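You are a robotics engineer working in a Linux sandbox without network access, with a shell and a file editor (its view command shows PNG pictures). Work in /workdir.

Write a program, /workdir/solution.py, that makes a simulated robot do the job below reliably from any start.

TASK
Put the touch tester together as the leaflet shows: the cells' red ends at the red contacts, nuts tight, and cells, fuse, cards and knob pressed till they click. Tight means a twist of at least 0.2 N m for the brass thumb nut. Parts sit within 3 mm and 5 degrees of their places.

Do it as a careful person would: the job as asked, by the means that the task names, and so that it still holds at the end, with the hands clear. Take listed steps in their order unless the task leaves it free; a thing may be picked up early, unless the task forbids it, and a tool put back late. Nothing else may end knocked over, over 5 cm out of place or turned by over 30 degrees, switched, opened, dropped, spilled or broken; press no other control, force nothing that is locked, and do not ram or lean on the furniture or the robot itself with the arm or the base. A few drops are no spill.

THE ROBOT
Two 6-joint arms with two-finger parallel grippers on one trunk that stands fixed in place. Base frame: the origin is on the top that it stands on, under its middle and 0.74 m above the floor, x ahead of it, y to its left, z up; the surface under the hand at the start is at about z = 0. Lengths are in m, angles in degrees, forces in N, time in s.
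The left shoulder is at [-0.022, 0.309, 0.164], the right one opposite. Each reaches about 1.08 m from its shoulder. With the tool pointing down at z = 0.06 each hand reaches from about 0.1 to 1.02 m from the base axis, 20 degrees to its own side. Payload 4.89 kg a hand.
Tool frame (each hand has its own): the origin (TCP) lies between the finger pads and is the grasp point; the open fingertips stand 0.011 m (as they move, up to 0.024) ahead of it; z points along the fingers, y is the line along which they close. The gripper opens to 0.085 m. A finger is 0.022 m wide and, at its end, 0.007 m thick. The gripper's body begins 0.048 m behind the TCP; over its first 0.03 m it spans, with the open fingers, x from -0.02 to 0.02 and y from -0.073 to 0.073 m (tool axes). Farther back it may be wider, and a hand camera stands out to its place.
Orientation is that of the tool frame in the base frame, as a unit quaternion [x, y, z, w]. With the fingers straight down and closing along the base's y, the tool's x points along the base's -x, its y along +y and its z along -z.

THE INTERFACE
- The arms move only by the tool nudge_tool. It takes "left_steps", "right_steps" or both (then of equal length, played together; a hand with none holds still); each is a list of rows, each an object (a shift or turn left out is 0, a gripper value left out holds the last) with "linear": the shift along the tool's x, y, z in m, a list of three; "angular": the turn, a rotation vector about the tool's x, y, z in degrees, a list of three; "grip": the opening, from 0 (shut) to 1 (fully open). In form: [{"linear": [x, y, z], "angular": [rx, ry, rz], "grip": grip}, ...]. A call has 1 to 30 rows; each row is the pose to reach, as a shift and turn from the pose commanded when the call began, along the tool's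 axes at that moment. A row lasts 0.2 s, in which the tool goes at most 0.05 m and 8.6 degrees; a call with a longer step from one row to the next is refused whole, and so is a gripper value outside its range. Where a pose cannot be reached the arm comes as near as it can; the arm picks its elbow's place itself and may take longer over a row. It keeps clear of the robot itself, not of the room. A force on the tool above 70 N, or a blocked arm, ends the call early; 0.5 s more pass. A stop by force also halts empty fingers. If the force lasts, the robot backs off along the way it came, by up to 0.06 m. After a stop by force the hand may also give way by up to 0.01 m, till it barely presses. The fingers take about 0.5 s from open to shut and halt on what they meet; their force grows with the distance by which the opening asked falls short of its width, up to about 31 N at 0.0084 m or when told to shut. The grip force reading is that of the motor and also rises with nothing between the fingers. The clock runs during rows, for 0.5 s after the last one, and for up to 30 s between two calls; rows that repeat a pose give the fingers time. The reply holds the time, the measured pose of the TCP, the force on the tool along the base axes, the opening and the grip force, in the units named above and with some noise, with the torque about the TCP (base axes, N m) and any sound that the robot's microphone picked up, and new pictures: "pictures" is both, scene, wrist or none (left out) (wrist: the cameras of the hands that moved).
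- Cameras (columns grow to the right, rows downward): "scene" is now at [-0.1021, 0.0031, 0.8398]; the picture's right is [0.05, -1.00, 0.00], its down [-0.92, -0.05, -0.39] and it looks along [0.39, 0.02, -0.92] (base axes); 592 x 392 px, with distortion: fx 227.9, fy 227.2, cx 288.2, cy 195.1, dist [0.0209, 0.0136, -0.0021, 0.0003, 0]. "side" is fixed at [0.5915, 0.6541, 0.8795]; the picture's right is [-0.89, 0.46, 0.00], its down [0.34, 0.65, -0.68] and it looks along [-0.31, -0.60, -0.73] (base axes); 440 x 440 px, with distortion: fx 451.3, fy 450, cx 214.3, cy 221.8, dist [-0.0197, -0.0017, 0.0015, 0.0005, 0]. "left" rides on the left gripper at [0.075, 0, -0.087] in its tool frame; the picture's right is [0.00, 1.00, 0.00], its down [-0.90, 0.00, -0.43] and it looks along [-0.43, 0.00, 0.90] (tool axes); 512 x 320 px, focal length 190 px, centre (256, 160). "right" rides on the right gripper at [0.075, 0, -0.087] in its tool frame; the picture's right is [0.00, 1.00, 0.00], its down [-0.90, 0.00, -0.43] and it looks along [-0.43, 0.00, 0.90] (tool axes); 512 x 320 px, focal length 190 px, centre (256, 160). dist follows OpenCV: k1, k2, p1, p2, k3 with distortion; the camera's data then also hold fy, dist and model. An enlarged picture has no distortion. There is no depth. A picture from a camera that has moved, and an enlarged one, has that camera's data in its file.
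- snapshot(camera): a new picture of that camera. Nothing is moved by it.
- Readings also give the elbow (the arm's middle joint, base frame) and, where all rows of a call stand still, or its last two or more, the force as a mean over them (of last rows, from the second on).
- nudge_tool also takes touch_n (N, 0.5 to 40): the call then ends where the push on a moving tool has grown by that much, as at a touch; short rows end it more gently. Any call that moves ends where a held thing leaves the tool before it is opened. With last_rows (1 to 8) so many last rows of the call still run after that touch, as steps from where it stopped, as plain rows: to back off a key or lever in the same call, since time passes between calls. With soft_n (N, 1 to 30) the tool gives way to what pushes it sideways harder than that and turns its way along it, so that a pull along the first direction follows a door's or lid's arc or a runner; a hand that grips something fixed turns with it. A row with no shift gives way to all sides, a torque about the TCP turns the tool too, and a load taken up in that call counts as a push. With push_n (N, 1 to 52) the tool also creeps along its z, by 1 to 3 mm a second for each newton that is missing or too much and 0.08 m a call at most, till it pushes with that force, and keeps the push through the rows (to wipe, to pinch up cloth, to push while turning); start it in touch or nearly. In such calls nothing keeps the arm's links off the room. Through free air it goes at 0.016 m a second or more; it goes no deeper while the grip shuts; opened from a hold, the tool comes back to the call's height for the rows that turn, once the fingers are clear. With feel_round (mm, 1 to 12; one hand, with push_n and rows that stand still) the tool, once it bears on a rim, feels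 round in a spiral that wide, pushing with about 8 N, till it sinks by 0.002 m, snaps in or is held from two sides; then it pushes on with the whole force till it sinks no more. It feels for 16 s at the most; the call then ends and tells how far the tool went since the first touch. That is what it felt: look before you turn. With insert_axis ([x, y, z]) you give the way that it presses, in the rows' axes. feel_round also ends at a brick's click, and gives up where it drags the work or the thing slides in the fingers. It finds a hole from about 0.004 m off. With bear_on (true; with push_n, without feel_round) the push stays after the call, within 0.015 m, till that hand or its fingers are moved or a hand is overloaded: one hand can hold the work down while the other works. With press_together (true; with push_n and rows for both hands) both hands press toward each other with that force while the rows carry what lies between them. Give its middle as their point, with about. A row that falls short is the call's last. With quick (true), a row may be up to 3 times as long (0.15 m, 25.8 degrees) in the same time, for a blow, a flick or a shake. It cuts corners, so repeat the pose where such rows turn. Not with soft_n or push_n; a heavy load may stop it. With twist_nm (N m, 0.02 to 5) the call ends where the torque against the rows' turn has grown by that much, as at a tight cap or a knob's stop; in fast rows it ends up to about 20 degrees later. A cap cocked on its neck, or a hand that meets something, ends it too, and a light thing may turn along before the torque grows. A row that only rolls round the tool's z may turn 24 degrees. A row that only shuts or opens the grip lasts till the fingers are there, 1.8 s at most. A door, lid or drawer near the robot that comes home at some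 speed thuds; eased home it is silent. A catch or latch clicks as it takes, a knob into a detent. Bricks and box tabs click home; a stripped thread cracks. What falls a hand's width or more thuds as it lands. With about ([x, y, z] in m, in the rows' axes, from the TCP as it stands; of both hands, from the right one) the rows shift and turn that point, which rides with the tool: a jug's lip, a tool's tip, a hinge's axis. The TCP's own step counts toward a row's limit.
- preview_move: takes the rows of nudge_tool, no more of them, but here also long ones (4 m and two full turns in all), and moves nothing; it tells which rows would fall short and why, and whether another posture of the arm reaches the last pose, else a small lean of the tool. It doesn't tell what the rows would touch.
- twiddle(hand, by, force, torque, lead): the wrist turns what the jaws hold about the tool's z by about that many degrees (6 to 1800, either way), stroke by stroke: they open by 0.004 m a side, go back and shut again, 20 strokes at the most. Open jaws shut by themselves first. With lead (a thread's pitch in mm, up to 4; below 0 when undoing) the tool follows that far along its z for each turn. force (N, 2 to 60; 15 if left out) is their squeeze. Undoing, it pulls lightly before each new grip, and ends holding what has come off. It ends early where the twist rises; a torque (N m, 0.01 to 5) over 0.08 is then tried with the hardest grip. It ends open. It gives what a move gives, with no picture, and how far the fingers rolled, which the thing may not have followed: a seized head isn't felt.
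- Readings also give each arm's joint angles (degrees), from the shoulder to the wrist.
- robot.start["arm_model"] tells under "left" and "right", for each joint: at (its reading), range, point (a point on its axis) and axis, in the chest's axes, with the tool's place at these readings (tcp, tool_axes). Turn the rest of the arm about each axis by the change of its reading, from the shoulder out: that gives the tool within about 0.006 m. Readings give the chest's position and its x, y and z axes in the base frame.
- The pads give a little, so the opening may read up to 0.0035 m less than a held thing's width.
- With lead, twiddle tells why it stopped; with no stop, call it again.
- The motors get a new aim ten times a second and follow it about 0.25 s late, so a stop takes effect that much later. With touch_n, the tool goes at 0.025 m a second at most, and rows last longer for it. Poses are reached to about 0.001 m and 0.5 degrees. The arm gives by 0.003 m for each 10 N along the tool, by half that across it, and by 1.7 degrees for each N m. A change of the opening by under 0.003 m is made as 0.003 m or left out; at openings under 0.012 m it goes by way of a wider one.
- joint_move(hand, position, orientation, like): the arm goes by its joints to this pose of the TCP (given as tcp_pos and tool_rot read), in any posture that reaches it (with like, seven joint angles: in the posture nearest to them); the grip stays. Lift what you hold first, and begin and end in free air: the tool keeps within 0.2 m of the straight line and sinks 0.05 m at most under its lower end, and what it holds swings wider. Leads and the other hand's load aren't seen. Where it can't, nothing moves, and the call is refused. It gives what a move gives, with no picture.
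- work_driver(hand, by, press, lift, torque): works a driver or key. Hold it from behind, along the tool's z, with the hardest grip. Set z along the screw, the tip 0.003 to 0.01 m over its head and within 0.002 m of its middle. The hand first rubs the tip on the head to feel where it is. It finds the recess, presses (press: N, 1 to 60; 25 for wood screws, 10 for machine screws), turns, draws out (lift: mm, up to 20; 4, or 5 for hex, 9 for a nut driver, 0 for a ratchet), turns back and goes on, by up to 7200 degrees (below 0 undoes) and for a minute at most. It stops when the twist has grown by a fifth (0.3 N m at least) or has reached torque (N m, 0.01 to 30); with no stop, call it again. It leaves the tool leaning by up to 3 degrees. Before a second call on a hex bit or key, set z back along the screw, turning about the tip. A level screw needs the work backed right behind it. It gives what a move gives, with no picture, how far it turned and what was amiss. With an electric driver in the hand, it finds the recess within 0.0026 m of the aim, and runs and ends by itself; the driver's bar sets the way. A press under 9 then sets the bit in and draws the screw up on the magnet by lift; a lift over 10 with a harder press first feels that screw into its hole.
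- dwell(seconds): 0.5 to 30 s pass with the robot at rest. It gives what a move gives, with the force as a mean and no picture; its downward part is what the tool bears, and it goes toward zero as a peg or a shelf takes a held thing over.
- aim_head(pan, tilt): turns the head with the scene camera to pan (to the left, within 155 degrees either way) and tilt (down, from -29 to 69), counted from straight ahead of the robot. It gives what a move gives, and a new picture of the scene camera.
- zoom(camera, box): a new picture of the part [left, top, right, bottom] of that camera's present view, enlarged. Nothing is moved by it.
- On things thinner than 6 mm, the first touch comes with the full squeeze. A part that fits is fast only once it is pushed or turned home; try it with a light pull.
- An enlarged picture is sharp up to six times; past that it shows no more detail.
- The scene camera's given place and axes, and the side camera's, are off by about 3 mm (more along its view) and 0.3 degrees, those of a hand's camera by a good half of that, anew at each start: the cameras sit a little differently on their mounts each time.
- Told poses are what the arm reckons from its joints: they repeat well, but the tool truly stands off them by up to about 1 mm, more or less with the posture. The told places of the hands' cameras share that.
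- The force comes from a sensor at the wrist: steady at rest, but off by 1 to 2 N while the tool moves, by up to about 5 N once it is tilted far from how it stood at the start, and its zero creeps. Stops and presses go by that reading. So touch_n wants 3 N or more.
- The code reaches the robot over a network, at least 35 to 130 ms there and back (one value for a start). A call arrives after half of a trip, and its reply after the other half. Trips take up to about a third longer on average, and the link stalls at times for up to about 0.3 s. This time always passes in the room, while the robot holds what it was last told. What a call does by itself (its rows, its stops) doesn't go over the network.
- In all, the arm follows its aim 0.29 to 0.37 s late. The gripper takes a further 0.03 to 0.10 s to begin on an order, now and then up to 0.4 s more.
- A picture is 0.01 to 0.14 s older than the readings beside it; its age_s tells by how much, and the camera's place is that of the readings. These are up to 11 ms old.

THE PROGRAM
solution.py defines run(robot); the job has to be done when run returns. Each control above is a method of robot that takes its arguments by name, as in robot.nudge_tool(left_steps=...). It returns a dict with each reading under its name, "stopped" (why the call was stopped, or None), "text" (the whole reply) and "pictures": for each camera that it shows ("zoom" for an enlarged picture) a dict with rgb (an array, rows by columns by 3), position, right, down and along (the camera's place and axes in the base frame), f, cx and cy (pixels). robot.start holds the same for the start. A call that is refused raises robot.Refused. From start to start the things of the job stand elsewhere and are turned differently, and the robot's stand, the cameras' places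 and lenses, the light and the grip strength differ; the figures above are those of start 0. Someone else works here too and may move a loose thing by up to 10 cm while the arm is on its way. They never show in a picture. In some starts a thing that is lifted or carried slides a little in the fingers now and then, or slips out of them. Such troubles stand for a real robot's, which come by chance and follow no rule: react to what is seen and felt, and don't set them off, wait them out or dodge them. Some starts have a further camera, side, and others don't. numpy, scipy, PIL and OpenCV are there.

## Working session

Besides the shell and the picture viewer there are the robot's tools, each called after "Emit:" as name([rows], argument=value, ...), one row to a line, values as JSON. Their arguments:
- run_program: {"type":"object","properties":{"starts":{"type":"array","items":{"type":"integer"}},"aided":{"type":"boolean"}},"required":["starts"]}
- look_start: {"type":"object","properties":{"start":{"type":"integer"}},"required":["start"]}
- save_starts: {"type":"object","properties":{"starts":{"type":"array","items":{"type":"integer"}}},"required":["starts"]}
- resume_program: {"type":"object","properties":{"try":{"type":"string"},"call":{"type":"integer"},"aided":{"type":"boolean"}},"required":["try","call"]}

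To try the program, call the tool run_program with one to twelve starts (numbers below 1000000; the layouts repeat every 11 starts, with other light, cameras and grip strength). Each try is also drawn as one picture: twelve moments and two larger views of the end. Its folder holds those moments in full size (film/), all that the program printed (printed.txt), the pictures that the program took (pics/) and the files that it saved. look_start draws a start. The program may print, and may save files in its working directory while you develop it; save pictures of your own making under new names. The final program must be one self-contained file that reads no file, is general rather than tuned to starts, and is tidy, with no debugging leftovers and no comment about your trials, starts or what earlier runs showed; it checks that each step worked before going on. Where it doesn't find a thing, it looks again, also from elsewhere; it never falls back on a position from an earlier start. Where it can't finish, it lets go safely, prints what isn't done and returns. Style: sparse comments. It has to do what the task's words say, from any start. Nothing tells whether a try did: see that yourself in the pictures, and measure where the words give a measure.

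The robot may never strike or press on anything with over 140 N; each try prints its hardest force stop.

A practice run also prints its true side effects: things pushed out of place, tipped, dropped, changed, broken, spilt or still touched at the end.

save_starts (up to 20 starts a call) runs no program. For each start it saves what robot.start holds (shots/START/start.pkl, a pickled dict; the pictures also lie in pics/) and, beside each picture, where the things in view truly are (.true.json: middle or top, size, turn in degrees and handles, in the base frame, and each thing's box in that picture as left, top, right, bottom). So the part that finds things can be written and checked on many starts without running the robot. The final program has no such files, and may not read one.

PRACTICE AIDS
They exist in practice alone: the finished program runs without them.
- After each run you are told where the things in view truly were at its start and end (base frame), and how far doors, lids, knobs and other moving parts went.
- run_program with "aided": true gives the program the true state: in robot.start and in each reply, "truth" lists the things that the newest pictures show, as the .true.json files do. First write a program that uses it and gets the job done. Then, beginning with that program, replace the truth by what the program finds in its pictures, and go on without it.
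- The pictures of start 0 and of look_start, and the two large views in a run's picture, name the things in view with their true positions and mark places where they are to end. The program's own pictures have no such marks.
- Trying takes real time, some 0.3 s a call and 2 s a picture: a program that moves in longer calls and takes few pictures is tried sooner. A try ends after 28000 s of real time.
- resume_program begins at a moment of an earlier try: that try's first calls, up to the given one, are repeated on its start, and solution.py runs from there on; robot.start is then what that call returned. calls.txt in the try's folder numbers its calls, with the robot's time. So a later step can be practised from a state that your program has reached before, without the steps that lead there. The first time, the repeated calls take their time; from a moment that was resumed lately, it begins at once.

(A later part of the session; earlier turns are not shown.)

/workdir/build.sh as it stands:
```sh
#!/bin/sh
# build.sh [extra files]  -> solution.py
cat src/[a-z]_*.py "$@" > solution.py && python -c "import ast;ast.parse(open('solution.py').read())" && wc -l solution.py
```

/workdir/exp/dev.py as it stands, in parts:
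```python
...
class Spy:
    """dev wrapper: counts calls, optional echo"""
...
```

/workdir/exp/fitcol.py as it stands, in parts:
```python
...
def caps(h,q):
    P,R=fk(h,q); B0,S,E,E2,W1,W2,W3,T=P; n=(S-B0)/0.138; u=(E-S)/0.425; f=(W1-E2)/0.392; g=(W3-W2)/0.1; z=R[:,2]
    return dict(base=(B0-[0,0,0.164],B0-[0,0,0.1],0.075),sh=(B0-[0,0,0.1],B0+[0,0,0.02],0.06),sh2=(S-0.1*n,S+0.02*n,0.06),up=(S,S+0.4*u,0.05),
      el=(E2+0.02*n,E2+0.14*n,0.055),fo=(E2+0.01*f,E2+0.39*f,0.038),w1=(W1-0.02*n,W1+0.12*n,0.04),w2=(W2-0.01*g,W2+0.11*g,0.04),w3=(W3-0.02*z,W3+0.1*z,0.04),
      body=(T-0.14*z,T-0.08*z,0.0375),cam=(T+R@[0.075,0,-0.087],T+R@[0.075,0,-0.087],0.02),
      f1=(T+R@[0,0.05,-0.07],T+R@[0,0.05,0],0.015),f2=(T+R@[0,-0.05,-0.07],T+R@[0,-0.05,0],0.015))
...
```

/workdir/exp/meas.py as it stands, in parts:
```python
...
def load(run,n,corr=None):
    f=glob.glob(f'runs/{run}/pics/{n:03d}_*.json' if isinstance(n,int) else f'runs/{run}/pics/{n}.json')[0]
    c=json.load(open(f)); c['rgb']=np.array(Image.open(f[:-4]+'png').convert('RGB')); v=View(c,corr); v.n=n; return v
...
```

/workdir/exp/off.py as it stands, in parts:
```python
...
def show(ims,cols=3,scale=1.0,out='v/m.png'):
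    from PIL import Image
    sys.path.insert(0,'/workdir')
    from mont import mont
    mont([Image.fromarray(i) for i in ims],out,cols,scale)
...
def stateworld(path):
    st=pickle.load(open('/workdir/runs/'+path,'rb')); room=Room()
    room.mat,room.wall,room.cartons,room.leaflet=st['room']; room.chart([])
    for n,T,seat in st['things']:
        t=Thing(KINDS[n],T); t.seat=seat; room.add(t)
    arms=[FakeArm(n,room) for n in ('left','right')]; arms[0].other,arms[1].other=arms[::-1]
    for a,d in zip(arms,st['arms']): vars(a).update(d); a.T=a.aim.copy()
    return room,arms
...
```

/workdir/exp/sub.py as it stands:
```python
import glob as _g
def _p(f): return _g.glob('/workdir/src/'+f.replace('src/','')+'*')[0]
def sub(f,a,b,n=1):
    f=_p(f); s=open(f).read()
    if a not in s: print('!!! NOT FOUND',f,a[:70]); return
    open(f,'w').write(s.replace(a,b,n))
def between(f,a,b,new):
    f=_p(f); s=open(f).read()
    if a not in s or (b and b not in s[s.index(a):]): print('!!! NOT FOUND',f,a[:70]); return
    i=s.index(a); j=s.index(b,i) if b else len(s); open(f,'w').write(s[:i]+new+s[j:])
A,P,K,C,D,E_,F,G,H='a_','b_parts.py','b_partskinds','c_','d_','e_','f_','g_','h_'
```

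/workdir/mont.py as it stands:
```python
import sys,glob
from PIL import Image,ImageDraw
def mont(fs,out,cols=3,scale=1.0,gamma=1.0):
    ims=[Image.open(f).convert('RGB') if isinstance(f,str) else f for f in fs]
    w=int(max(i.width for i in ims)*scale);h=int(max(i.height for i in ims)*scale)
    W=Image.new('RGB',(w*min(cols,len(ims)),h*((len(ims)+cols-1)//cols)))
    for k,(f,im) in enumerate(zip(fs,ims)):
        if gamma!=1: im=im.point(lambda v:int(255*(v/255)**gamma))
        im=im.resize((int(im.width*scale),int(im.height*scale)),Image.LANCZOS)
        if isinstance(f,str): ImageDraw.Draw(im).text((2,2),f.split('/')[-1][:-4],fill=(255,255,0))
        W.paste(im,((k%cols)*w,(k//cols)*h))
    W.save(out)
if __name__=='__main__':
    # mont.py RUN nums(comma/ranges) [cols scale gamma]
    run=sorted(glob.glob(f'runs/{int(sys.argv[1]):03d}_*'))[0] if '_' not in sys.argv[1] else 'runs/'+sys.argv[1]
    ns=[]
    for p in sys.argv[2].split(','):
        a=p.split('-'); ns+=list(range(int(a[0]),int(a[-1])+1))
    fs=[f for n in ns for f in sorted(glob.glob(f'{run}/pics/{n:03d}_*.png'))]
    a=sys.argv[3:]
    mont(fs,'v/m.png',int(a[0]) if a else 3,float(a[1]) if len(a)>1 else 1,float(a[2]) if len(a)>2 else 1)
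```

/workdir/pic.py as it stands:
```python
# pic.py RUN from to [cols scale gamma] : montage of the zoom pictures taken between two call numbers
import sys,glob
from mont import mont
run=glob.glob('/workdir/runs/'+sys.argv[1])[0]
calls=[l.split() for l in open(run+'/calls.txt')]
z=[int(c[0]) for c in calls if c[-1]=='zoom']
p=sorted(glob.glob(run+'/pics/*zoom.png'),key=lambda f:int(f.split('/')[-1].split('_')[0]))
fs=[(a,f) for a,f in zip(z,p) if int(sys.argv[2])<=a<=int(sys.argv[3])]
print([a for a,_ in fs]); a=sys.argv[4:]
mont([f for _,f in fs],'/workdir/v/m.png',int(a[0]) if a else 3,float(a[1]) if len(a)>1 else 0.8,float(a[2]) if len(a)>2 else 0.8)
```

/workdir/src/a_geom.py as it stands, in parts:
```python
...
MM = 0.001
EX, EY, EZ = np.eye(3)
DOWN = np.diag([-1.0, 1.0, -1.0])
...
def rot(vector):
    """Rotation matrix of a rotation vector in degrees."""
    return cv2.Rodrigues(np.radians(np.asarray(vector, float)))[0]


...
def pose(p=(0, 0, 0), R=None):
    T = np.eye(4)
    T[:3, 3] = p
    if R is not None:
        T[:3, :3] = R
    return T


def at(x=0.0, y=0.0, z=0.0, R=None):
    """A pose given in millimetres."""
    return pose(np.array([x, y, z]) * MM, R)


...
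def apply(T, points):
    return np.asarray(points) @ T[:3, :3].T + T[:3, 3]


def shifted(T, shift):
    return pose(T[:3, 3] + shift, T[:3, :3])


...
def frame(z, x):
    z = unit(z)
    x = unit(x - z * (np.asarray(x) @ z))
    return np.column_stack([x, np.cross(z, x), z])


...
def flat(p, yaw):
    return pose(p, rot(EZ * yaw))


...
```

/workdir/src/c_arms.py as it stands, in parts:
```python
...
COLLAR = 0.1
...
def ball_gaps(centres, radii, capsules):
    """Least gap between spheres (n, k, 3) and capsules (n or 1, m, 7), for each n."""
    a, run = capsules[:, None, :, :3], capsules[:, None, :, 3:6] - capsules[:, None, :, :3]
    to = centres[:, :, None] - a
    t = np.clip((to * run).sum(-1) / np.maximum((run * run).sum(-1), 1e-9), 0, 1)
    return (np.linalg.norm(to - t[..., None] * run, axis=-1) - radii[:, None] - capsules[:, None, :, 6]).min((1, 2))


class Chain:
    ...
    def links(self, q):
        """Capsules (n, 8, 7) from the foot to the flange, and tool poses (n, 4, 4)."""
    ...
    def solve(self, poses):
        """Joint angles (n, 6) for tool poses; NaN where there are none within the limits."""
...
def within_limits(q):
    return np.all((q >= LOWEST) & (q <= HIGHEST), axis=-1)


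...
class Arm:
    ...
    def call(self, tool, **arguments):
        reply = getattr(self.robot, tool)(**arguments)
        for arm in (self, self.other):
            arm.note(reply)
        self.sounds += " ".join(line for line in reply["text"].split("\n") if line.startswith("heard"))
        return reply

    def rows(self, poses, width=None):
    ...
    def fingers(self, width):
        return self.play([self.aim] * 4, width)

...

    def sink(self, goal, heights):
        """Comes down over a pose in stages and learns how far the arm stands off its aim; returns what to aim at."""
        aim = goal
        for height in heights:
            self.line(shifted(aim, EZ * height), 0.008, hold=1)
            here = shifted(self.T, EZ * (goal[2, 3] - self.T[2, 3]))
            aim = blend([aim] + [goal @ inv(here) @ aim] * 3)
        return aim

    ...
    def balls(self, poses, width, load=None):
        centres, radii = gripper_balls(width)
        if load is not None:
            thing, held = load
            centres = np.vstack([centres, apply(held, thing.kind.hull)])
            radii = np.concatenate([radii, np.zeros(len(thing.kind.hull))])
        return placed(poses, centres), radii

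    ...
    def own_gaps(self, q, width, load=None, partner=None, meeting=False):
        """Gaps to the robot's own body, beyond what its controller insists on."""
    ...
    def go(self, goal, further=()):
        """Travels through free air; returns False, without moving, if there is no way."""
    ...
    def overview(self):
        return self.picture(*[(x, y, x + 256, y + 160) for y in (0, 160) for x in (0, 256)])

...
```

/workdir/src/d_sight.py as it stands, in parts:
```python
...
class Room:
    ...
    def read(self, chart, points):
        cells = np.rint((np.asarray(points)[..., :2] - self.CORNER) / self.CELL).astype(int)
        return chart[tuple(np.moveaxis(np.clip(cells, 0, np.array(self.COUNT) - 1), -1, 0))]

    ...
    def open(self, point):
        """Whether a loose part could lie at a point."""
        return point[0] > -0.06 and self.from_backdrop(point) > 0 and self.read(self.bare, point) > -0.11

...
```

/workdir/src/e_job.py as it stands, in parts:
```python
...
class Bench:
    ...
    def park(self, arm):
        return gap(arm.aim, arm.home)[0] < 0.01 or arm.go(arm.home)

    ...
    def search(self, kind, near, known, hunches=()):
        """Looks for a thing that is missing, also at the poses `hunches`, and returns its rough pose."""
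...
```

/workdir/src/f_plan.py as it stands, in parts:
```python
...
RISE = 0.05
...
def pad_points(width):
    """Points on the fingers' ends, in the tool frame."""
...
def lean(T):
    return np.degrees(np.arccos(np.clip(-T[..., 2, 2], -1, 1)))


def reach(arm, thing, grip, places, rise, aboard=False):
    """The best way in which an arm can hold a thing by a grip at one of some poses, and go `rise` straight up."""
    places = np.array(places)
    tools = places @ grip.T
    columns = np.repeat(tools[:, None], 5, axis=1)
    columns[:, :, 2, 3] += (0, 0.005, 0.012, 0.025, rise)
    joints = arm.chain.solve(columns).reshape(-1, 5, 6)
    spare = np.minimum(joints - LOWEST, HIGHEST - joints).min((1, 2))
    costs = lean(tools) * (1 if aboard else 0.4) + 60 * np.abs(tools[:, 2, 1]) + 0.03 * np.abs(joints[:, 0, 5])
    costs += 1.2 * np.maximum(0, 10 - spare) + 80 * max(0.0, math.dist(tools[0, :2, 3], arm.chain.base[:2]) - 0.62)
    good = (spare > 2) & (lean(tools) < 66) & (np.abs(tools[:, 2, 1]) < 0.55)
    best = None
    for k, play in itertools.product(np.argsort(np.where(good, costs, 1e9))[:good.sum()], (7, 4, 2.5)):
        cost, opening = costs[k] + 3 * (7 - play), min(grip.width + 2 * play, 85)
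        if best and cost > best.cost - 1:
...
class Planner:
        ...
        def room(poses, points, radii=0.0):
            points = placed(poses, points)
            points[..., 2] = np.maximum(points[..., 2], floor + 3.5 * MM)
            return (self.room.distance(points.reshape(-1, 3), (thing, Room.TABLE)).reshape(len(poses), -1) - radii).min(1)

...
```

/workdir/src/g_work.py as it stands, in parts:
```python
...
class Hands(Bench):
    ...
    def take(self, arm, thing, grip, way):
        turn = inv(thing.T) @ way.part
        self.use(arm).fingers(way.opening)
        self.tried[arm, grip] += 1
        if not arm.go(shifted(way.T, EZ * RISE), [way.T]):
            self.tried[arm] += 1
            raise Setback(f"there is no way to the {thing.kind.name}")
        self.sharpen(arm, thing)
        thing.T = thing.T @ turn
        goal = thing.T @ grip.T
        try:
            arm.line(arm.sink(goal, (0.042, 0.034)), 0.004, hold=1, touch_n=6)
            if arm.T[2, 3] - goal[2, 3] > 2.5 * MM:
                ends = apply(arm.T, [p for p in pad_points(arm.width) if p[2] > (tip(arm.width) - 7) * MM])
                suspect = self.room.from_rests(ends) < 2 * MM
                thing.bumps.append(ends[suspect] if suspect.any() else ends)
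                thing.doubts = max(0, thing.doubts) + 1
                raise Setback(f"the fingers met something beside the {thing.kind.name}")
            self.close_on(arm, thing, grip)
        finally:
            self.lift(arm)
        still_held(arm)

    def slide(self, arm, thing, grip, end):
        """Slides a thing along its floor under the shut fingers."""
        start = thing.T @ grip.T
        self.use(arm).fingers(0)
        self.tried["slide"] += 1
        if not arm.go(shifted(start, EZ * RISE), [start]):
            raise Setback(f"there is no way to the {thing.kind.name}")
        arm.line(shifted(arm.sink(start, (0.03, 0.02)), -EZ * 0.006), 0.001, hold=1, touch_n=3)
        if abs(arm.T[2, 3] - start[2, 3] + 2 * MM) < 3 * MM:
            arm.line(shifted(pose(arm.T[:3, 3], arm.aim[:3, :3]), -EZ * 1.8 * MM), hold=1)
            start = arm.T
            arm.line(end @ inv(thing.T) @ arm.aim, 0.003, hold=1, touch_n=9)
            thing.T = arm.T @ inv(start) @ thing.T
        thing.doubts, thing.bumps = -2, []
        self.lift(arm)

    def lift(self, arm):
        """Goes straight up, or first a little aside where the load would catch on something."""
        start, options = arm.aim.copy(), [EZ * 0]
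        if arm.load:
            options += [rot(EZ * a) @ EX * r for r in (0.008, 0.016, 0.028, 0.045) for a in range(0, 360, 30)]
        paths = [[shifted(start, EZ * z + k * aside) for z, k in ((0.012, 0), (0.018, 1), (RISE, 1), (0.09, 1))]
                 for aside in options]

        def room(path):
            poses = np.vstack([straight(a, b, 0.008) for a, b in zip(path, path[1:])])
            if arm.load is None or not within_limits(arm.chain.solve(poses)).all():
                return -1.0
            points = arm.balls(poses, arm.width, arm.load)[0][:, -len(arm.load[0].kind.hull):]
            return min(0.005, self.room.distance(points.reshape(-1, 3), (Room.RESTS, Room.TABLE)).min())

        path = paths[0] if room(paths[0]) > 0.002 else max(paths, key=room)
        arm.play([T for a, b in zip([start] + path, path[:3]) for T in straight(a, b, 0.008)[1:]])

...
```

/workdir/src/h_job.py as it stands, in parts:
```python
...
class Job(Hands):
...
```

```bash
cd /workdir; cat > exp/e50.py <<'E'

def run(robot):
    import re
    b = Job(robot); b.room.leaflet = flat((0.6, 0, 0), -90)
    for arm in b.arms: arm.line(shifted(arm.aim, EZ * max(0.01, 0.36 - arm.aim[2, 3])), 0.04)
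    for arm in sorted(b.arms, key=lambda a: abs(a.T[1, 3])): b.park(arm)
    rng = np.random.default_rng(0); out = []; t0 = time.time()
    for arm in b.arms:
        arm.fingers(36); n = 0
        while n < 330:
            az = rng.uniform(-120, 120); r = rng.uniform(0.10, 0.125); tilt = rng.uniform(25, 62); sw = rng.uniform(-50, 50)
            p = arm.chain.base * (1, 1, 0) + rot(EZ * az) @ EX * r + EZ * rng.choice([0.012, 0.012, 0.06])
            z = rot(EZ * (az + 180 + sw)) @ rot(EY * -tilt) @ -EZ
            R = frame(z, EZ * (1 if rng.random() < 0.8 else -1))
            T = pose(p, R); d = rot(EZ * az) @ EX
            line = [shifted(T, d * s * MM) for s in np.arange(64, -12, -4)]
            q = arm.chain.solve(line)
            if not within_limits(q[:12]).all() or arm.own_gaps(q[:1], 36)[0] < 0.012: continue
            line = [P for P, ok in zip(line, within_limits(q)) if ok]
            a = arm.chain.solve(arm.aim)[0]; top = arm.chain.solve(shifted(line[0], EZ * 0.05 + d * 0.03))[0]
            if not within_limits(top): continue
            way = list(arm.chain.links(np.linspace(a, top, 11)[1:])[1])
            try: text = robot.preview_move(**{arm.name + '_steps': arm.rows(way + line)})['text']
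            except robot.Refused as x: continue
            n += 1
            out.append((arm.name, np.array(line), text))
    pickle.dump(out, open('probe.pkl', 'wb')); print(len(out), time.time() - t0, out[0][2], out[1][2])
E
./build.sh exp/dev.py exp/e50.py
```

```text
2574 solution.py
```

Emit:
run_program(starts=[91], aided=true)

```text
start 91: the program ran to its end; ended at 71 s after 668 calls; force stops 0; side effects: none; picture: runs/043_start91/film.png
truly, at the start (base frame, m): touch tester chassis middle [0.3, 0.01, 0.026], turned -91.0 degrees; main board middle [0.111, -0.165, 0.018], turned -88.0 degrees; tester cover middle [0.329, 0.267, 0.014], turned -13.0 degrees; cell middle [0.189, -0.377, 0.009], turned 67.0 degrees; cell middle [0.323, -0.445, 0.011], turned -66.0 degrees; fuse middle [0.434, -0.132, 0.003], turned 59.0 degrees; brass thumb nut middle [0.062, 0.19, 0.007], turned 105.0 degrees; brass thumb nut middle [0.22, 0.449, 0.007], turned 23.0 degrees; round knob middle [0.116, 0.317, 0.008], turned 15.0 degrees; red model card middle [0.322, -0.204, 0.026], turned -88.0 degrees; blue model card middle [0.326, -0.3, 0.026], turned -88.0 degrees; yellow model card middle [0.324, -0.268, 0.026], turned -88.0 degrees; white model card middle [0.32, -0.173, 0.026], turned -88.0 degrees; tester leaflet middle [0.574, -0.006, 0.133], turned -89.0 degrees; sealed cragfil carton middle [0.623, -0.56, 0.052], turned -88.0 degrees; sealed cragfil carton middle [0.617, -0.435, 0.052], turned -92.0 degrees
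truly, at the end (base frame, m): touch tester chassis middle [0.3, 0.01, 0.026], turned -91.0 degrees; main board middle [0.111, -0.165, 0.018], turned -88.0 degrees; tester cover middle [0.329, 0.267, 0.014], turned -13.0 degrees; cell middle [0.189, -0.377, 0.009], turned 67.0 degrees; cell middle [0.323, -0.445, 0.011], turned -66.0 degrees; fuse middle [0.434, -0.132, 0.003], turned 59.0 degrees; brass thumb nut middle [0.062, 0.19, 0.007], turned 105.0 degrees; brass thumb nut middle [0.22, 0.449, 0.007], turned 23.0 degrees; round knob middle [0.116, 0.317, 0.008], turned 15.0 degrees; red model card middle [0.322, -0.204, 0.026], turned -88.0 degrees; blue model card middle [0.326, -0.3, 0.026], turned -88.0 degrees; yellow model card middle [0.324, -0.268, 0.026], turned -88.0 degrees; white model card middle [0.32, -0.173, 0.026], turned -88.0 degrees; sealed ampelvo carton middle [0.615, 0.565, 0.051], turned -90.0 degrees; cell rest middle [0.362, -0.388, 0.007], turned -81.0 degrees; sealed cragfil carton middle [0.623, -0.56, 0.052], turned -88.0 degrees
660 97.78677272796631 every row is in reach left hand would fall short: row 27, 28, 29 (row 27: the arm would meet the robot's body; short by 0.005 m and 0.0 degrees; no clear posture reaches the last pose from here)
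```

```bash
cd /workdir; cat > exp/q8.py <<'E'
exec(open('/workdir/exp/off.py').read())
import re
D=pickle.load(open('/workdir/runs/043_start91/probe.pkl','rb'))
room,arms=stateworld('042_start91/s11.st'); A={a.name:a for a in arms}
rows=[]; kinds=collections.Counter()
for name,line,text in D:
    a=A[name]; m=re.search(r'fall short: row (\d+).*?\(row \d+: ([^;]*);',text)
    k=int(m.group(1))-11 if m else len(line); kinds[m and m.group(2)]+=1
    if m and k<1: kinds['early']+=1; continue
    rows.append((name,line,k,bool(m)))
print(kinds)
def comps(a,T):
    q=a.chain.solve(T); caps,T=a.chain.links(q); c,r=a.balls(T,36); 
    g=np.array([[ball_gaps(c[:,i:i+1],r[i:i+1],caps[:,j:j+1])[0] for j in range(4)] for i in range(len(r))])
    col=np.maximum(np.hypot(*(c[0,:,:2]-a.chain.base[:2]).T)-COLLAR,np.abs(c[0,:,2]-0.057)-0.022)-r
    return np.column_stack([g,col])*1000,a.own_gaps(q,36)[0]*1000,c[0]
res=[]
for name,line,k,hit in rows:
    if hit:
        g,o,c=comps(A[name],line[k-1]); res.append((o,g.min(0),g.argmin(0),lean(line[0]),line[0][2,3],line[0][2,0],name))
res.sort(key=lambda r:-r[0])
print(len(res),'own gap at last good row: pct',np.percentile([r[0] for r in res],[1,10,50,75,90,99]).round(1))
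for r in res[::12]: print('%5.1f'%r[0],r[1].round(),r[2],'lean %.0f z %.3f xup %.1f'%r[3:6],r[6])
pickle.dump(rows,open('/tmp/rows.pkl','wb'))
E
python exp/q8.py
```

```text
Counter({"the arm would meet the robot's body": 407, None: 253, 'early': 25})
382 own gap at last good row: pct [-20.5 -14.8  -0.5  11.4  14.6  17.1]
 17.9 [34. 47. 45. 57.  7.] [ 4  4 27 27  4] lean 53 z 0.060 xup 0.8 right
 16.3 [32. 46. 77. 96.  5.] [ 5  5 27 23  5] lean 56 z 0.060 xup 0.8 right
 15.4 [31. 45. 38. 68.  5.] [ 5 27 27 23  5] lean 40 z 0.060 xup 0.6 right
 14.8 [31. 44. 60. 76.  4.] [ 4  4 27 27  4] lean 57 z 0.060 xup 0.8 right
 14.0 [30. 46. 32. 43.  4.] [ 1  1 23 23  1] lean 27 z 0.060 xup -0.5 left
 13.5 [30. 44. 66. 81.  3.] [ 0  0 22 22  0] lean 46 z 0.060 xup -0.7 right
 12.9 [29. 42. 72. 92.  2.] [ 4  4 27 22  4] lean 55 z 0.060 xup 0.8 left
 12.0 [28. 43. 54. 70.  2.] [ 1  1 23 23  1] lean 40 z 0.060 xup -0.6 left
 11.4 [27. 42. 49. 57.  1.] [ 1  1 22 22  1] lean 39 z 0.060 xup -0.6 right
 10.3 [26. 39. 59. 81. -1.] [ 5  5 27 27  5] lean 57 z 0.060 xup 0.8 left
  8.9 [25. 39. 52. 72. -1.] [ 0  0 22 22  0] lean 42 z 0.060 xup -0.7 right
  7.7 [24. 37. 51. 72. -3.] [ 5  5 27 27  5] lean 54 z 0.060 xup 0.8 left
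  6.1 [27. 36. 22. 54.  1.] [ 4 27 27 27  4] lean 40 z 0.060 xup 0.6 right
  5.3 [21. 34. 35. 48. -6.] [ 5  5 27 27  5] lean 56 z 0.060 xup 0.8 left
  3.5 [19. 33. 52. 75. -7.] [ 4  4 27 22  4] lean 48 z 0.060 xup 0.7 left
  1.3 [17. 33. 28. 41. -9.] [ 0  0 22 22  0] lean 31 z 0.060 xup -0.5 right
 -0.8 [26. 41. 15. 36. -0.] [ 4  4 27 27  4] lean 41 z 0.060 xup 0.6 right
 -1.8 [41. 66. 14. 24. 21.] [ 4 18 27 27 18] lean 44 z 0.012 xup 0.7 right
 -2.8 [29. 22. 13. 47.  4.] [ 5 27 27 23  5] lean 32 z 0.060 xup 0.5 right
 -3.4 [28. 21. 13. 46.  2.] [ 4 27 27 22  4] lean 31 z 0.060 xup 0.5 left
 -4.5 [53. 49. 11. 27. 31.] [ 5 27 27 27 27] lean 29 z 0.012 xup 0.5 left
 -5.5 [43. 47. 10. 28. 17.] [ 4 27 27 27  4] lean 33 z 0.060 xup 0.5 right
 -6.5 [32. 50.  9. 24. 19.] [ 5 27 27 27 13] lean 39 z 0.012 xup 0.6 left
 -7.3 [  9.  41.  57. 105.  -5.] [ 5  5 27 23 19] lean 54 z 0.012 xup 0.8 right
 -8.3 [30. 30.  8. 37.  5.] [ 5 27 27 27  5] lean 34 z 0.060 xup 0.6 left
-10.0 [28. 40.  6. 26.  2.] [ 5 27 27 27  5] lean 37 z 0.060 xup 0.6 left
-11.7 [ 4. 38. 78. 94. -3.] [ 1  1 23 23 17] lean 49 z 0.012 xup -0.8 left
-12.6 [ 3. 27. 20. 62. -1.] [ 4 27 27 27 14] lean 44 z 0.012 xup 0.7 left
-14.4 [ 2. 36. 17. 44. -1.] [ 5  5 27 27 15] lean 48 z 0.012 xup 0.7 left
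-15.6 [16. 30.  0. 25.  6.] [ 5 27 27 27 15] lean 38 z 0.012 xup 0.6 left
-17.3 [-1. 33. 31. 71. -3.] [ 4  4 27 27 14] lean 50 z 0.012 xup 0.8 left
-19.6 [ -4.  32.  68.  84. -10.] [ 1  1 23 23 17] lean 46 z 0.012 xup -0.7 left
```

```bash
cd /workdir; cat > exp/q9.py <<'E'
exec(open('/workdir/exp/off.py').read())
rows=pickle.load(open('/tmp/rows.pkl','rb'))
room,arms=stateworld('042_start91/s11.st'); A={a.name:a for a in arms}
im=np.full((620,1240,3),255,np.uint8)
pts=pad_points(36)
for name,line,k,hit in rows:
    a=A[name]; T=line[k-1]; c,r=a.balls(T[None],36); c=c[0]
    caps=a.chain.links(a.chain.solve(T))[0]
    if ball_gaps(c[None],r,caps[:,1:4])[0]<0.022 and hit: continue
    P=np.vstack([apply(T,pts)]); rel=P-a.chain.base*(1,1,0); rad=np.hypot(rel[:,0],rel[:,1])
    if line[0][2,3]>0.05:
        i=rad.argmin(); cv2.circle(im,(int(310+rel[i,0]*2400),int(310-rel[i,1]*2400)),3 if hit else 1,(255,0,0) if name=='left' else (0,0,255),-1)
    rel=c-a.chain.base*(1,1,0); rad=np.hypot(rel[:,0],rel[:,1])
    if hit:
        col=np.maximum(rad-COLLAR,np.abs(c[:,2]-0.057)-0.022)-r; i=col.argmin()
        cv2.circle(im,(int(640+(rad[i]-r[i]-0.05)*6000),int(600-c[i,2]*5000)),2,(255,0,0) if i<14 else (0,150,0),-1)
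cv2.circle(im,(310,310),240,(0,0,0),1); cv2.line(im,(940,0),(940,620),(0,0,0)); 
for z in (0.035,0.079): cv2.line(im,(640,int(600-z*5000)),(1240,int(600-z*5000)),(0,0,0))
show([im],1,1.0)
E
python exp/q9.py && echo ok
```

```text
ok
```

View /workdir/v/m.png

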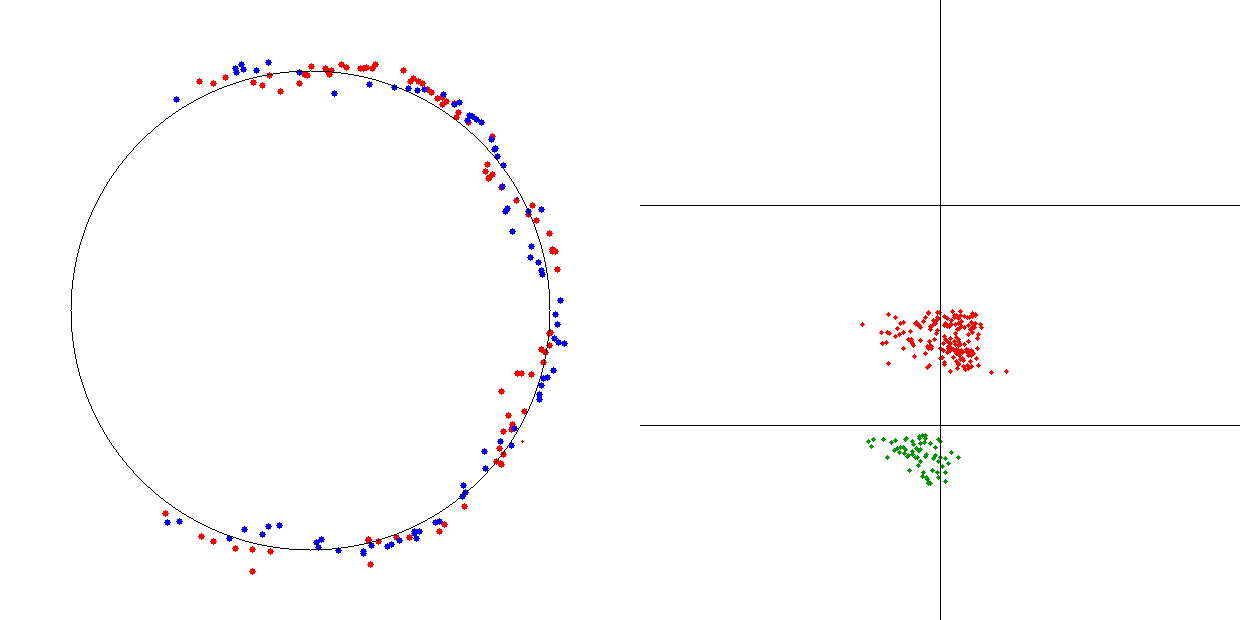

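```bash
cd /workdir; cat > /tmp/e.py <<'E'
exec(open('/workdir/exp/sub.py').read())
sub(C,'''    def sink(self, goal, heights):
        """Comes down over a pose in stages and learns how far the arm stands off its aim; returns what to aim at."""
        aim = goal
        for height in heights:
            self.line(shifted(aim, EZ * height), 0.008, hold=1)
            here = shifted(self.T, EZ * (goal[2, 3] - self.T[2, 3]))
''','''    def upward(self, T):
        """The way up from a tool pose; beside the arm's foot it slants back, clear of the collar."""
        near = np.linalg.norm(T[..., :2, 3] - self.chain.base[:2], axis=-1, keepdims=True) < COLLAR + 0.035
        return EZ - 0.5 * near * T[..., :3, 2] * (1, 1, 0)

    def sink(self, goal, heights):
        """Comes down over a pose in stages and learns how far the arm stands off its aim; returns what to aim at."""
        aim, up = goal, self.upward(goal)
        for height in heights:
            self.line(shifted(aim, up * height), 0.008, hold=1)
            here = shifted(self.T, up * (goal[2, 3] - self.T[2, 3]))
''')
sub(F,'''    columns[:, :, 2, 3] += (0, 0.005, 0.012, 0.025, rise)
''','''    columns[:, :, :3, 3] += arm.upward(tools)[:, None] * np.array([0, 0.005, 0.012, 0.025, rise])[:, None]
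''')
sub(F,"and go `rise` straight up.","and go up by `rise`.")
sub(G,'''        if not arm.go(shifted(way.T, EZ * RISE), [way.T]):
            self.tried[arm] += 1''','''        if not arm.go(shifted(way.T, arm.upward(way.T) * RISE), [way.T]):
            self.tried[arm] += 1''')
sub(G,'''        if not arm.go(shifted(start, EZ * RISE), [start]):''','''        if not arm.go(shifted(start, arm.upward(start) * RISE), [start]):''')
sub(G,'''arm.line(shifted(arm.sink(start, (0.03, 0.02)), -EZ * 0.006), 0.001, hold=1, touch_n=3)''','''arm.line(shifted(arm.sink(start, (0.03, 0.02)), -arm.upward(start) * 0.006), 0.001, hold=1, touch_n=3)''')
sub(G,'''        """Goes straight up, or first a little aside where the load would catch on something."""
        start, options = arm.aim.copy(), [EZ * 0]''','''        """Goes up, first a little aside where the load would catch on something."""
        start, up, options = arm.aim.copy(), arm.upward(arm.aim), [EZ * 0]''')
sub(G,"[[shifted(start, EZ * z + k * aside)","[[shifted(start, up * z + k * aside)")
E
python /tmp/e.py; grep -v "^ .*\(unit moved\|observe\)" runs/042_start95/log.txt | sed -n '/## 3/,/## 5/p;/## 11/,$p' | cut -c1-230
```

```text
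## 3 fuse
 [262] inspect fuse right True [238.9 -69.   12.1] [ 24.1 110.6 -38.7] err [-1.1  0.8  0.8]
  plan ('slide', 'left', 'w0.0', 'g2 t24') 21s at [211.3  -1.4  11.9] [-54.7  95.9  17.6]
 [274] slid left to [250.8 -74.   11.2] [ 24.2 110.5 -38.9] wanted [250.8 -74.3  12.1] [ 24.1 110.6 -38.7] F [ 0.9  0.7 -0.9]
 [283] inspect fuse right True [243.5 -69.5   8.9] [ 25.2 101.8 -35.6] err [-1.   0.4 -0.3]
  plan ('slide', 'right', 'w0.0', 'g16 t25') 20s at [212.2   3.1   8.7] [-48.7  91.2  24.6]
 [292] slid right to [254.1 -61.7   7.4] [ 25.2 101.6 -35.6] wanted [254.  -61.9   8.9] [ 25.2 101.8 -35.6] F [ 0.6  0.9 -0.7]
 [298] inspect fuse right True [243.9 -69.9   8.7] [ 26.1 102.6 -35.3] err [-0.6 -0.   0.4]
  plan ('pass', 'right', 'w19.0', 'g0 t84') 19s at [212.7   3.5   8.5] [-48.6  92.5  24.4]
  [306] nudge_tool | stopped in row 1 (right hand): the force on the tool passed its limit at 70 N (the readings are from after the stop); the commanded pose is now the measured one
Trying again: the fuse did not come between the pads.
   (touch ['[12.3 -5.1 -3.7] F [ 0.   1.4 -0.9]', '[ 0.1 -0.2  2.4] F [ 1.3 -0.5  1.5]'] w [0.0, 32.6] )
 [316] inspect fuse right True [250.2 -65.4   6. ] [ 34.6  94.5 -30.2] err [-0.4  0.2  0.5]
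  plan ('pass', 'right', 'w19.0', 'g0 t94') 17s at [208.9  10.2   5.9] [-37.5  93.4  31.7]
Trying again: the fingers met something beside the fuse.
   (touch ['[12.3 -5.1 -3.7] F [ 0.   1.4 -0.9]', '[-0.3  0.3  7.8] F [ 0.8 -0.6  4.8]'] w [0.0, 32.6] )
 [332] inspect fuse right True [250.7 -64.9   6.6] [ 37.1  94.5 -31.6] err [-0.2  0.4  0.9]
  plan ('slide', 'right', 'w0.0', 'g8 t14') 19s at [208.4  10.8   6.4] [-35.6  94.9  29.9]
 [341] slid right to [254.6 -66.8   6.5] [ 37.1  94.5 -31.6] wanted [262.6 -70.2   6.6] [ 37.1  94.5 -31.6] F [ 0.3 -0.3 -0.1]
 [348] inspect fuse right True [251.3 -65.4   6. ] [ 36.6  92.7 -32.5] err [-0.6  0.9  0.6]
  plan ('pass', 'right', 'w19.0', 'g0 t94') 15s at [208.9  11.3   5.8] [-34.7  93.1  29.9]
  [356] nudge_tool | stopped in row 1 (right hand): the force on the tool passed its limit at 70 N (the readings are from after the stop); the commanded pose is now the measured one
Trying again: the fuse did not come between the pads.
   (touch ['[12.3 -5.1 -3.7] F [ 0.   1.4 -0.9]', '[-0.3 -0.1  2. ] F [ 0.  -0.3  2.2]'] w [0.0, 32.6] )
 [373] search fuse [261. -67.   2.] up [-1.  0.  0.] true [([262.0, -67.0, 3.0], 133.0, 90)]
 [379] inspect fuse right True [254.4 -59.9   2.3] [ 36.7  84.5 -36.7] err [-0.8 -0.2 -0.7]
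  plan ('stage', 'left', 'w25.2', 'g40 t3') 7s at [203.8  15.    2.1] [-29.   86.6  29.2]
  [389] nudge_tool | stopped in row 1 (left hand): the force on the tool passed its limit at 70 N (the readings are from after the stop); the commanded pose is now the measured one
Trying again: the fuse did not come between the pads.
   (touch ['[ 0.  -0.   0.5] F [-0.2  0.5  0. ]', '[-0.3 -0.1  2. ] F [ 0.  -0.3  2.2]'] w [38.7, 32.6] )
 [403] inspect fuse right True [255.3 -54.5   2.3] [ 61.9  73.7 -61.9] err [-1.  -0.3 -0.7]
  plan ('stage', 'right', 'w19.9', 'g28 t1') 5s at [198.6  16.5   2.2] [-3.  90.   3.2]
 [412] took right w19.850001924377615/19.8 lean 0 c1
 [415] gauge 0.64 slide [-0.5  0.4 -0.4] [ 0.1  1.1 -0.3] err [0.  1.  0.5]
 [419] laid down at [ 98. -89.]
 [425] inspect fuse right True [ 90.6 -79.    2.3] [ 69.5  69.2 -69.5] err [-1.4  0.1 -0.7]
  plan ('pass', 'right', 'w19.0', 'g0 t1') 1s at [ 205.9 -149.9    1.8] [ 4.9 90.  -4.7]
 [434] took right w19/18.9 lean 0 c1
 [441] gauge 0.57 slide [-0.5  0.  -1.7] [  0.  -11.1   0.1] err [0.3 0.1 0.3]
Trying again: the fuse was missed in passing it on.
   (touch ['[  91.5 -128.   114.5] F [-3.4  0.5  3.8]', '[0.4 0.4 0.6] F [0.5 0.3 1.2]'] w [14.1, 18.9] )
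 [459] gauge 0.59 slide [-0.4  0.  -1.5] [ 0.1 -8.8  0.1] err [-0.6  0.4  0.8]
 [463] laid down at [ 90. -82.]
Trying again: the fuse would not go into its seat.
   (touch ['[  91.5 -128.   114.5] F [-3.4  0.5  3.8]', '[-0.5 -0.   0.4] F [ 0.7 -0.6  0.7]'] w [14.1, 32.6] )
 [471] inspect fuse right True [ 89.7 -79.5   2.3] [ 69.4  69.2 -69.4] err [-1.3  0.5 -0.7]
  plan ('pass', 'right', 'w19.0', 'g0 t13') 1s at [ 206.4 -150.9    1.8] [ 4.8 90.  -4.6]
 [480] took right w19/18.9 lean 0 c13
 [486] gauge 0.55 slide [-0.3 -0.  -0.2] [ 0.  -2.4  0.2] err [-0.4  0.4 -0.2]
 [497] passed w5.1
 [507] gauge 0.57 slide [1.1 0.1 0.3] [-0.   0.2  0.1] err [0.4 0.5 0.3]
 [511] insert True touch [-0.3 -0.5  4.7] F [ 0.  -0.2 -0.3] end [-0.3 -0.5  4.7] F [ 0.  -0.2 -0.3] 
  [521] nudge_tool | heard: snap
 [524] pressed left h 0.5 clicked True
== s4 524
## 4 cover
 [530] inspect cover left True [296.5 407.9   0. ] [-0.   0.  77.6] err [-0.5  0.9  0. ]
  plan ('direct', 'left', 'w11.6', 'g1 t13') 0s at [-257.6  103.1   -0.4] [  0.    0.  161.6]
 [542] took left w11.6/12.2 lean 10 c13
 [562] gauge 0.90 slide [-0.6 -0.   6.7] [0.2 2.7 0.1] err [ 0.4  0.5 -0.1]
 [566] insert True touch [-0.1 -0.1  1.4] F [ 0.5  0.2 -3.3] end [-0.1 -0.1  1.4] F [ 0.5  0.2 -3.3] 
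== s5 572
## 5 nut
## 11 knob
 [911] inspect knob left True [381.3 620.6   0. ] [ 0.   0.  18.3] err [-0.7  0.6  0. ]
  plan ('direct', 'left', 'w21.7', 'g0 t0') 0s at [-462.2  205.    -1.1] [ -0.2   0.2 103.2]
 [920] took left w21.7/21.8 lean 0 c0
  [922] nudge_tool | heard: thud / stopped in row 6 (left hand): the held thing left the tool; the commanded pose is now the measured one
Trying again: the left arm was stopped on its way: stopped in row 6 (left hand): the held thing left the tool; the commanded pose is now the measured one.
   (touch ['[0.1 0.4 0.8] F [0.9 0.5 0.2]', '[-0.   0.2 -0.1] F [ 0.1 -0.6  0.1]'] w [0.0, 27.5] )
 [936] search knob [462. 673.  16.] up [-1.   -0.    0.02] true [([465.0, 674.0, 11.0], 166.0, 89)]
 [943] inspect knob left True [464.6 681.8  10.9] [ 78.3  62.9 -78.3] err [-2.1  0.  -0.1]
  plan ('pass', 'left', 'w21.7', 'g0 t34') 1s at [-515.8  293.5    9.4] [ 13.6  89.2 -14. ]
 [952] took left w21.7/21.8 lean 20 c34
 [959] gauge 0.37 slide [0.4 0.  0.6] [-0.   2.5 -0. ] err [ 0.1 -0.1  1.5]
 [970] passed w21.1
 [976] pin at [-0.8  0.2  0.1] [-0. -0.  0.]
 [980] gauge 0.36 slide [ 0.1  0.1 -0.5] [-0.   1.8  0. ] err [-0.4  1.   0.7]
  [985] nudge_tool | the right tool went since the first touch: [0.0029, 0.0001, -0.0009]
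 [986] insert False touch [-0.3 -0.6 11.3] F [ 0.4 -0.8  0.6] end [ 2.8 -1.5 31.1] F [ 0.9 -1.5 -0.8] 
 [997] gauge 0.36 slide [ 0.3 -0.  -0.4] [0.  2.9 0. ] err [-0.3  1.5 -0.4]
  [1002] nudge_tool | the right tool went since the first touch: [0.0033, 0.0, -0.0001]
 [1003] insert False touch [ 0.1  0.6 10.7] F [ 0.9 -0.7  0.8] end [ 3.4 -0.4 31.5] F [ 1.  -0.9 -0.8] 
 [1014] gauge 0.36 slide [ 0.4 -0.  -0.5] [0.  3.1 0. ] err [-1.   1.3  0.1]
  [1019] nudge_tool | the right tool went since the first touch: [0.0032, 0.0005, -0.0001]
 [1020] insert False touch [-0.1  0.4 10.5] F [ 0.3 -0.4  0.6] end [ 3.5 -0.6 31.4] F [ 1.2 -0.8 -0.7] 
 [1024] gauge 0.37 slide [ 0.3  0.  -0.6] [0.  3.8 0. ] err [ 0.   1.8 -0.2]
 [1028] laid down at [ 90. -90.]
Trying again: the knob would not go into its seat.
   (touch ['[-0.   0.1  0.5] F [-0.1  0.2  0.9]', '[-160.8 -173.9  -40.7] F [ 0.5 -0.3 -0.1]'] w [30.4, 35.8] )
 [1036] inspect knob right True [ 89.4 -91.3  16.1] [-180.    -0.9   -0. ] err [-0.6 -0.3  0. ]
  plan ('pass', 'left', 'w21.7', 'g0 t1') 2s at [ 221.5 -146.6   16.9] [ 1.320e+02  1.221e+02 -1.000e-01]
 [1049] took left w21.7/19.8 lean 0 c1
 [1055] gauge 0.62 slide [1.3 0.  0.6] [-0.  -0.4 -0. ] err [ 1.6 -0.7  1.5]
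 [1067] passed w22.1
 [1078] gauge 0.79 slide [-1.1  0.  -0.2] [ 0.1 -0.1 -0. ] err [-1.   1.  -0.1]
  [1083] nudge_tool | the right tool went since the first touch: [0.0001, 0.0011, -0.0096] / stopped in row 4 (right hand): it sank and bears again, or is held from two sides; the commanded pose is now the measured one
 [1083] insert True touch [ 0.1 -0.  10.2] F [ 0.5 -0.5  1. ] end [0.4 1.2 0.8] F [ 0.3 -0.5  9. ] 
  [1093] nudge_tool | heard: snap
 [1096] pressed right h -0.3 clicked True
== s12 1096
   (touch ['[-0.  -0.4 -0.5] F [-0.1  0.  -0.3]', '[ 0.2 -0.9 -0.3] F [ 0.2 -0.9  0.2]'] w [29.1, 0.0] )
```

```bash
cd /workdir; python pic.py 042_start95 296 412 4 0.75 && echo ok
```

```text
[298, 302, 313, 316, 320, 329, 332, 345, 348, 352, 364, 365, 366, 367, 370, 371, 372, 373, 376, 379, 385, 400, 403, 407]
ok
```

View /workdir/v/m.png

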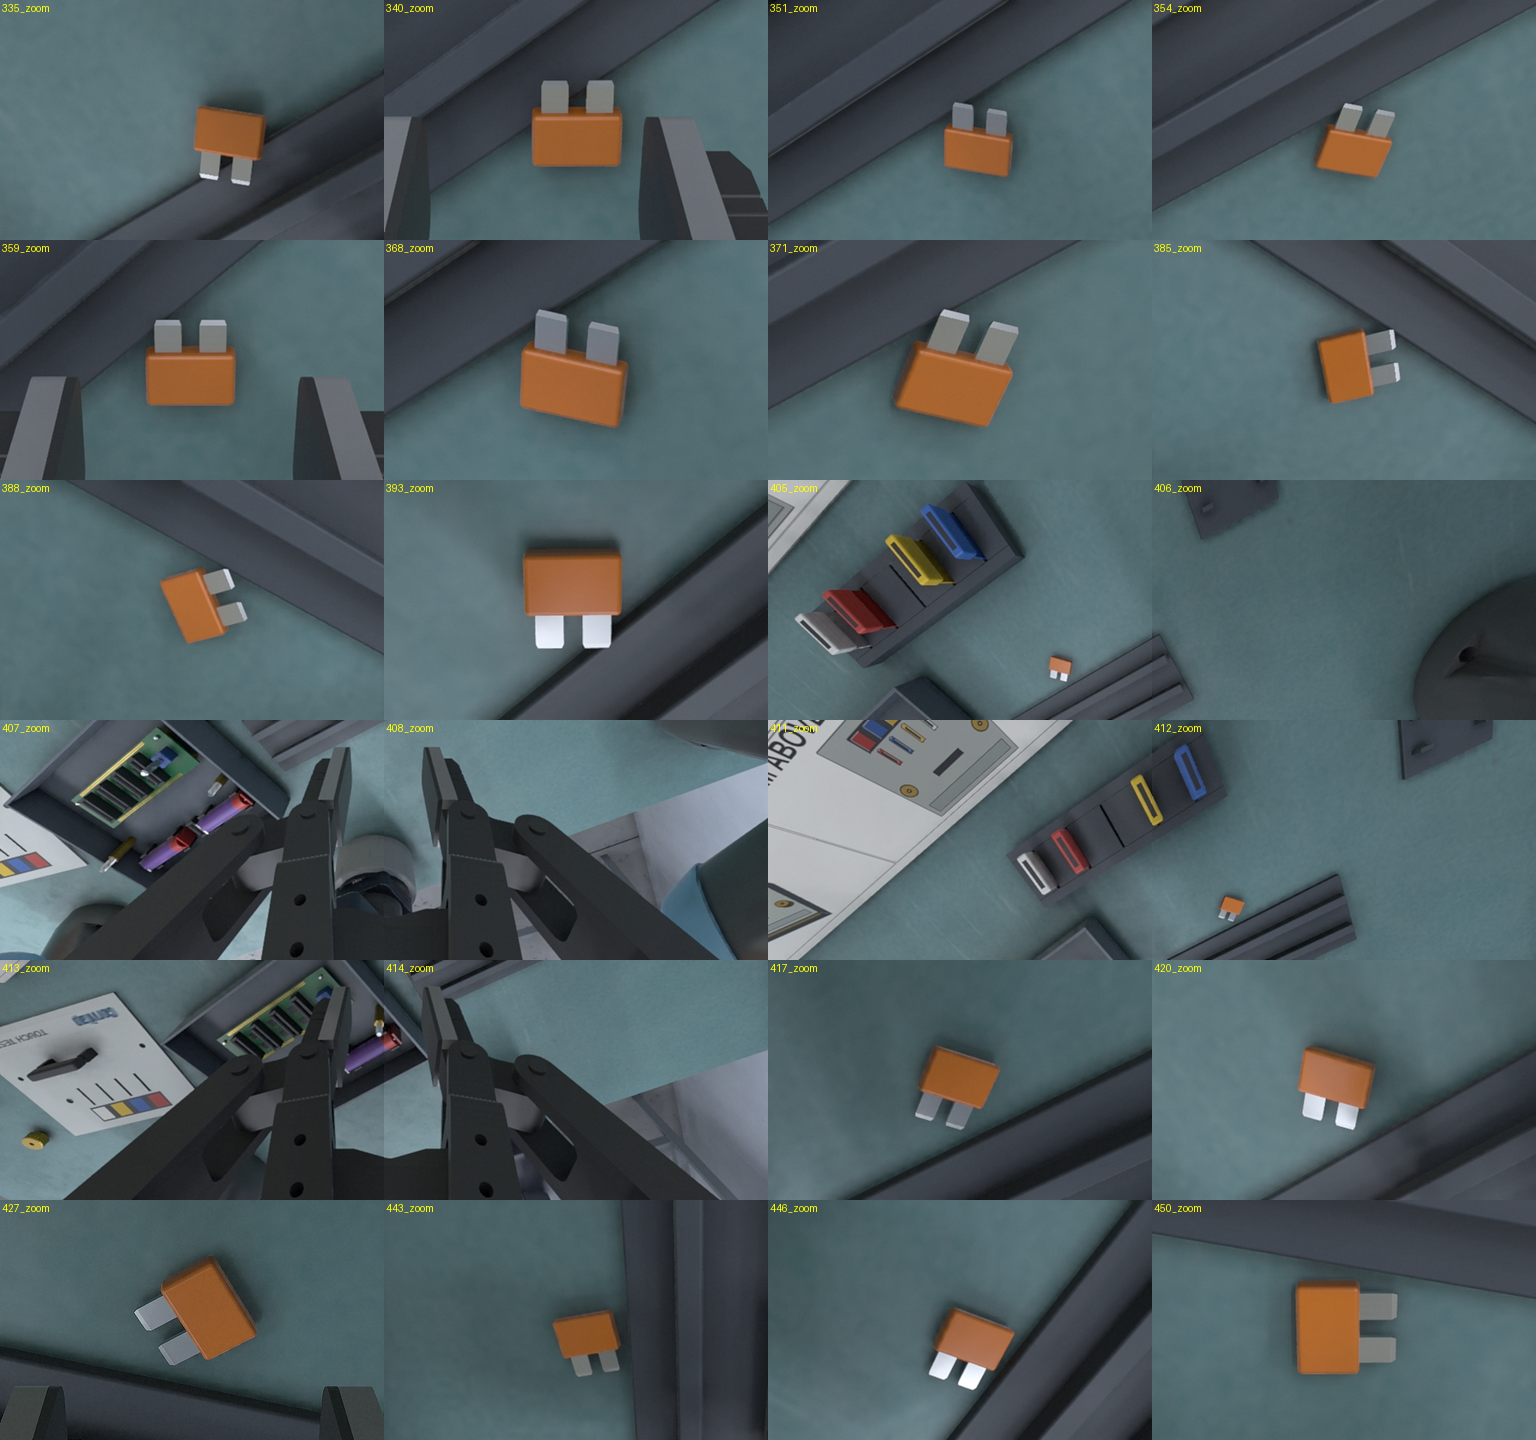

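```bash
cd /workdir; cat > exp/e51.py <<'E'

def run(robot):
    spy = Spy(robot); spy.echo = True
    b = Job(spy); b.room.leaflet = flat((0.6, 0, 0), -90)
    for arm in b.arms: arm.line(shifted(arm.aim, EZ * max(0.01, 0.36 - arm.aim[2, 3])), 0.04)
    for arm in sorted(b.arms, key=lambda a: abs(a.T[1, 3])): b.park(arm)
    arm = b.arms[1]
    arm.go(pose((0.3, -0.35, 0.3), DOWN)); arm.overview(); spy.snapshot(camera='scene')
    rest = [t for t in spy.truth if t['name'] == 'cell rest'][0]; print(rest)
    R = rot(EZ * rest['yaw']); size = np.array(rest['size'])
    k = int(np.argmin(size[:2])); across, along = R[:, k], R[:, 1 - k]
    c = np.array(rest['centre']) * (1, 1, 0) + across * (0.0425 - size[k] / 2 - 0.003) + along * (size[1 - k] / 2 - 0.012)
    for x in (along, -along):
        T = pose(c + EZ * 0.0255, frame(-EZ, x))
        if arm.go(shifted(T, EZ * 0.06), [T]): break
    for name, opts, steps in (('touch', dict(touch_n=8), 1), ('touch rows', dict(touch_n=8), 8), ('soft', dict(soft_n=6), 1), ('soft rows', dict(soft_n=6), 8)):
        arm.fingers(85); arm.line(shifted(T, EZ * 0.02)); arm.line(shifted(T, -EZ * 0.007), 0.004, hold=1, touch_n=6); T0 = arm.T.copy()
        rows = [dict(grip=float(g) / 85) for g in np.linspace(85, 60, steps + 1)[1:]] + [dict(grip=60 / 85)] * 2
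        r = arm.call('nudge_tool', right_steps=rows, **opts)
        print(name, 'stopped', r['stopped'], 'w', arm.width, 'F', arm.force, 'moved', ((arm.T - T0)[:3, 3] * 1000).round(1), r['t'])
        arm.aim = arm.T.copy(); arm.fingers(85); arm.line(shifted(arm.aim, EZ * 0.04)); arm.line(shifted(T, EZ * 0.04))
E
./build.sh exp/dev.py exp/e51.py
```

```text
2573 solution.py
```

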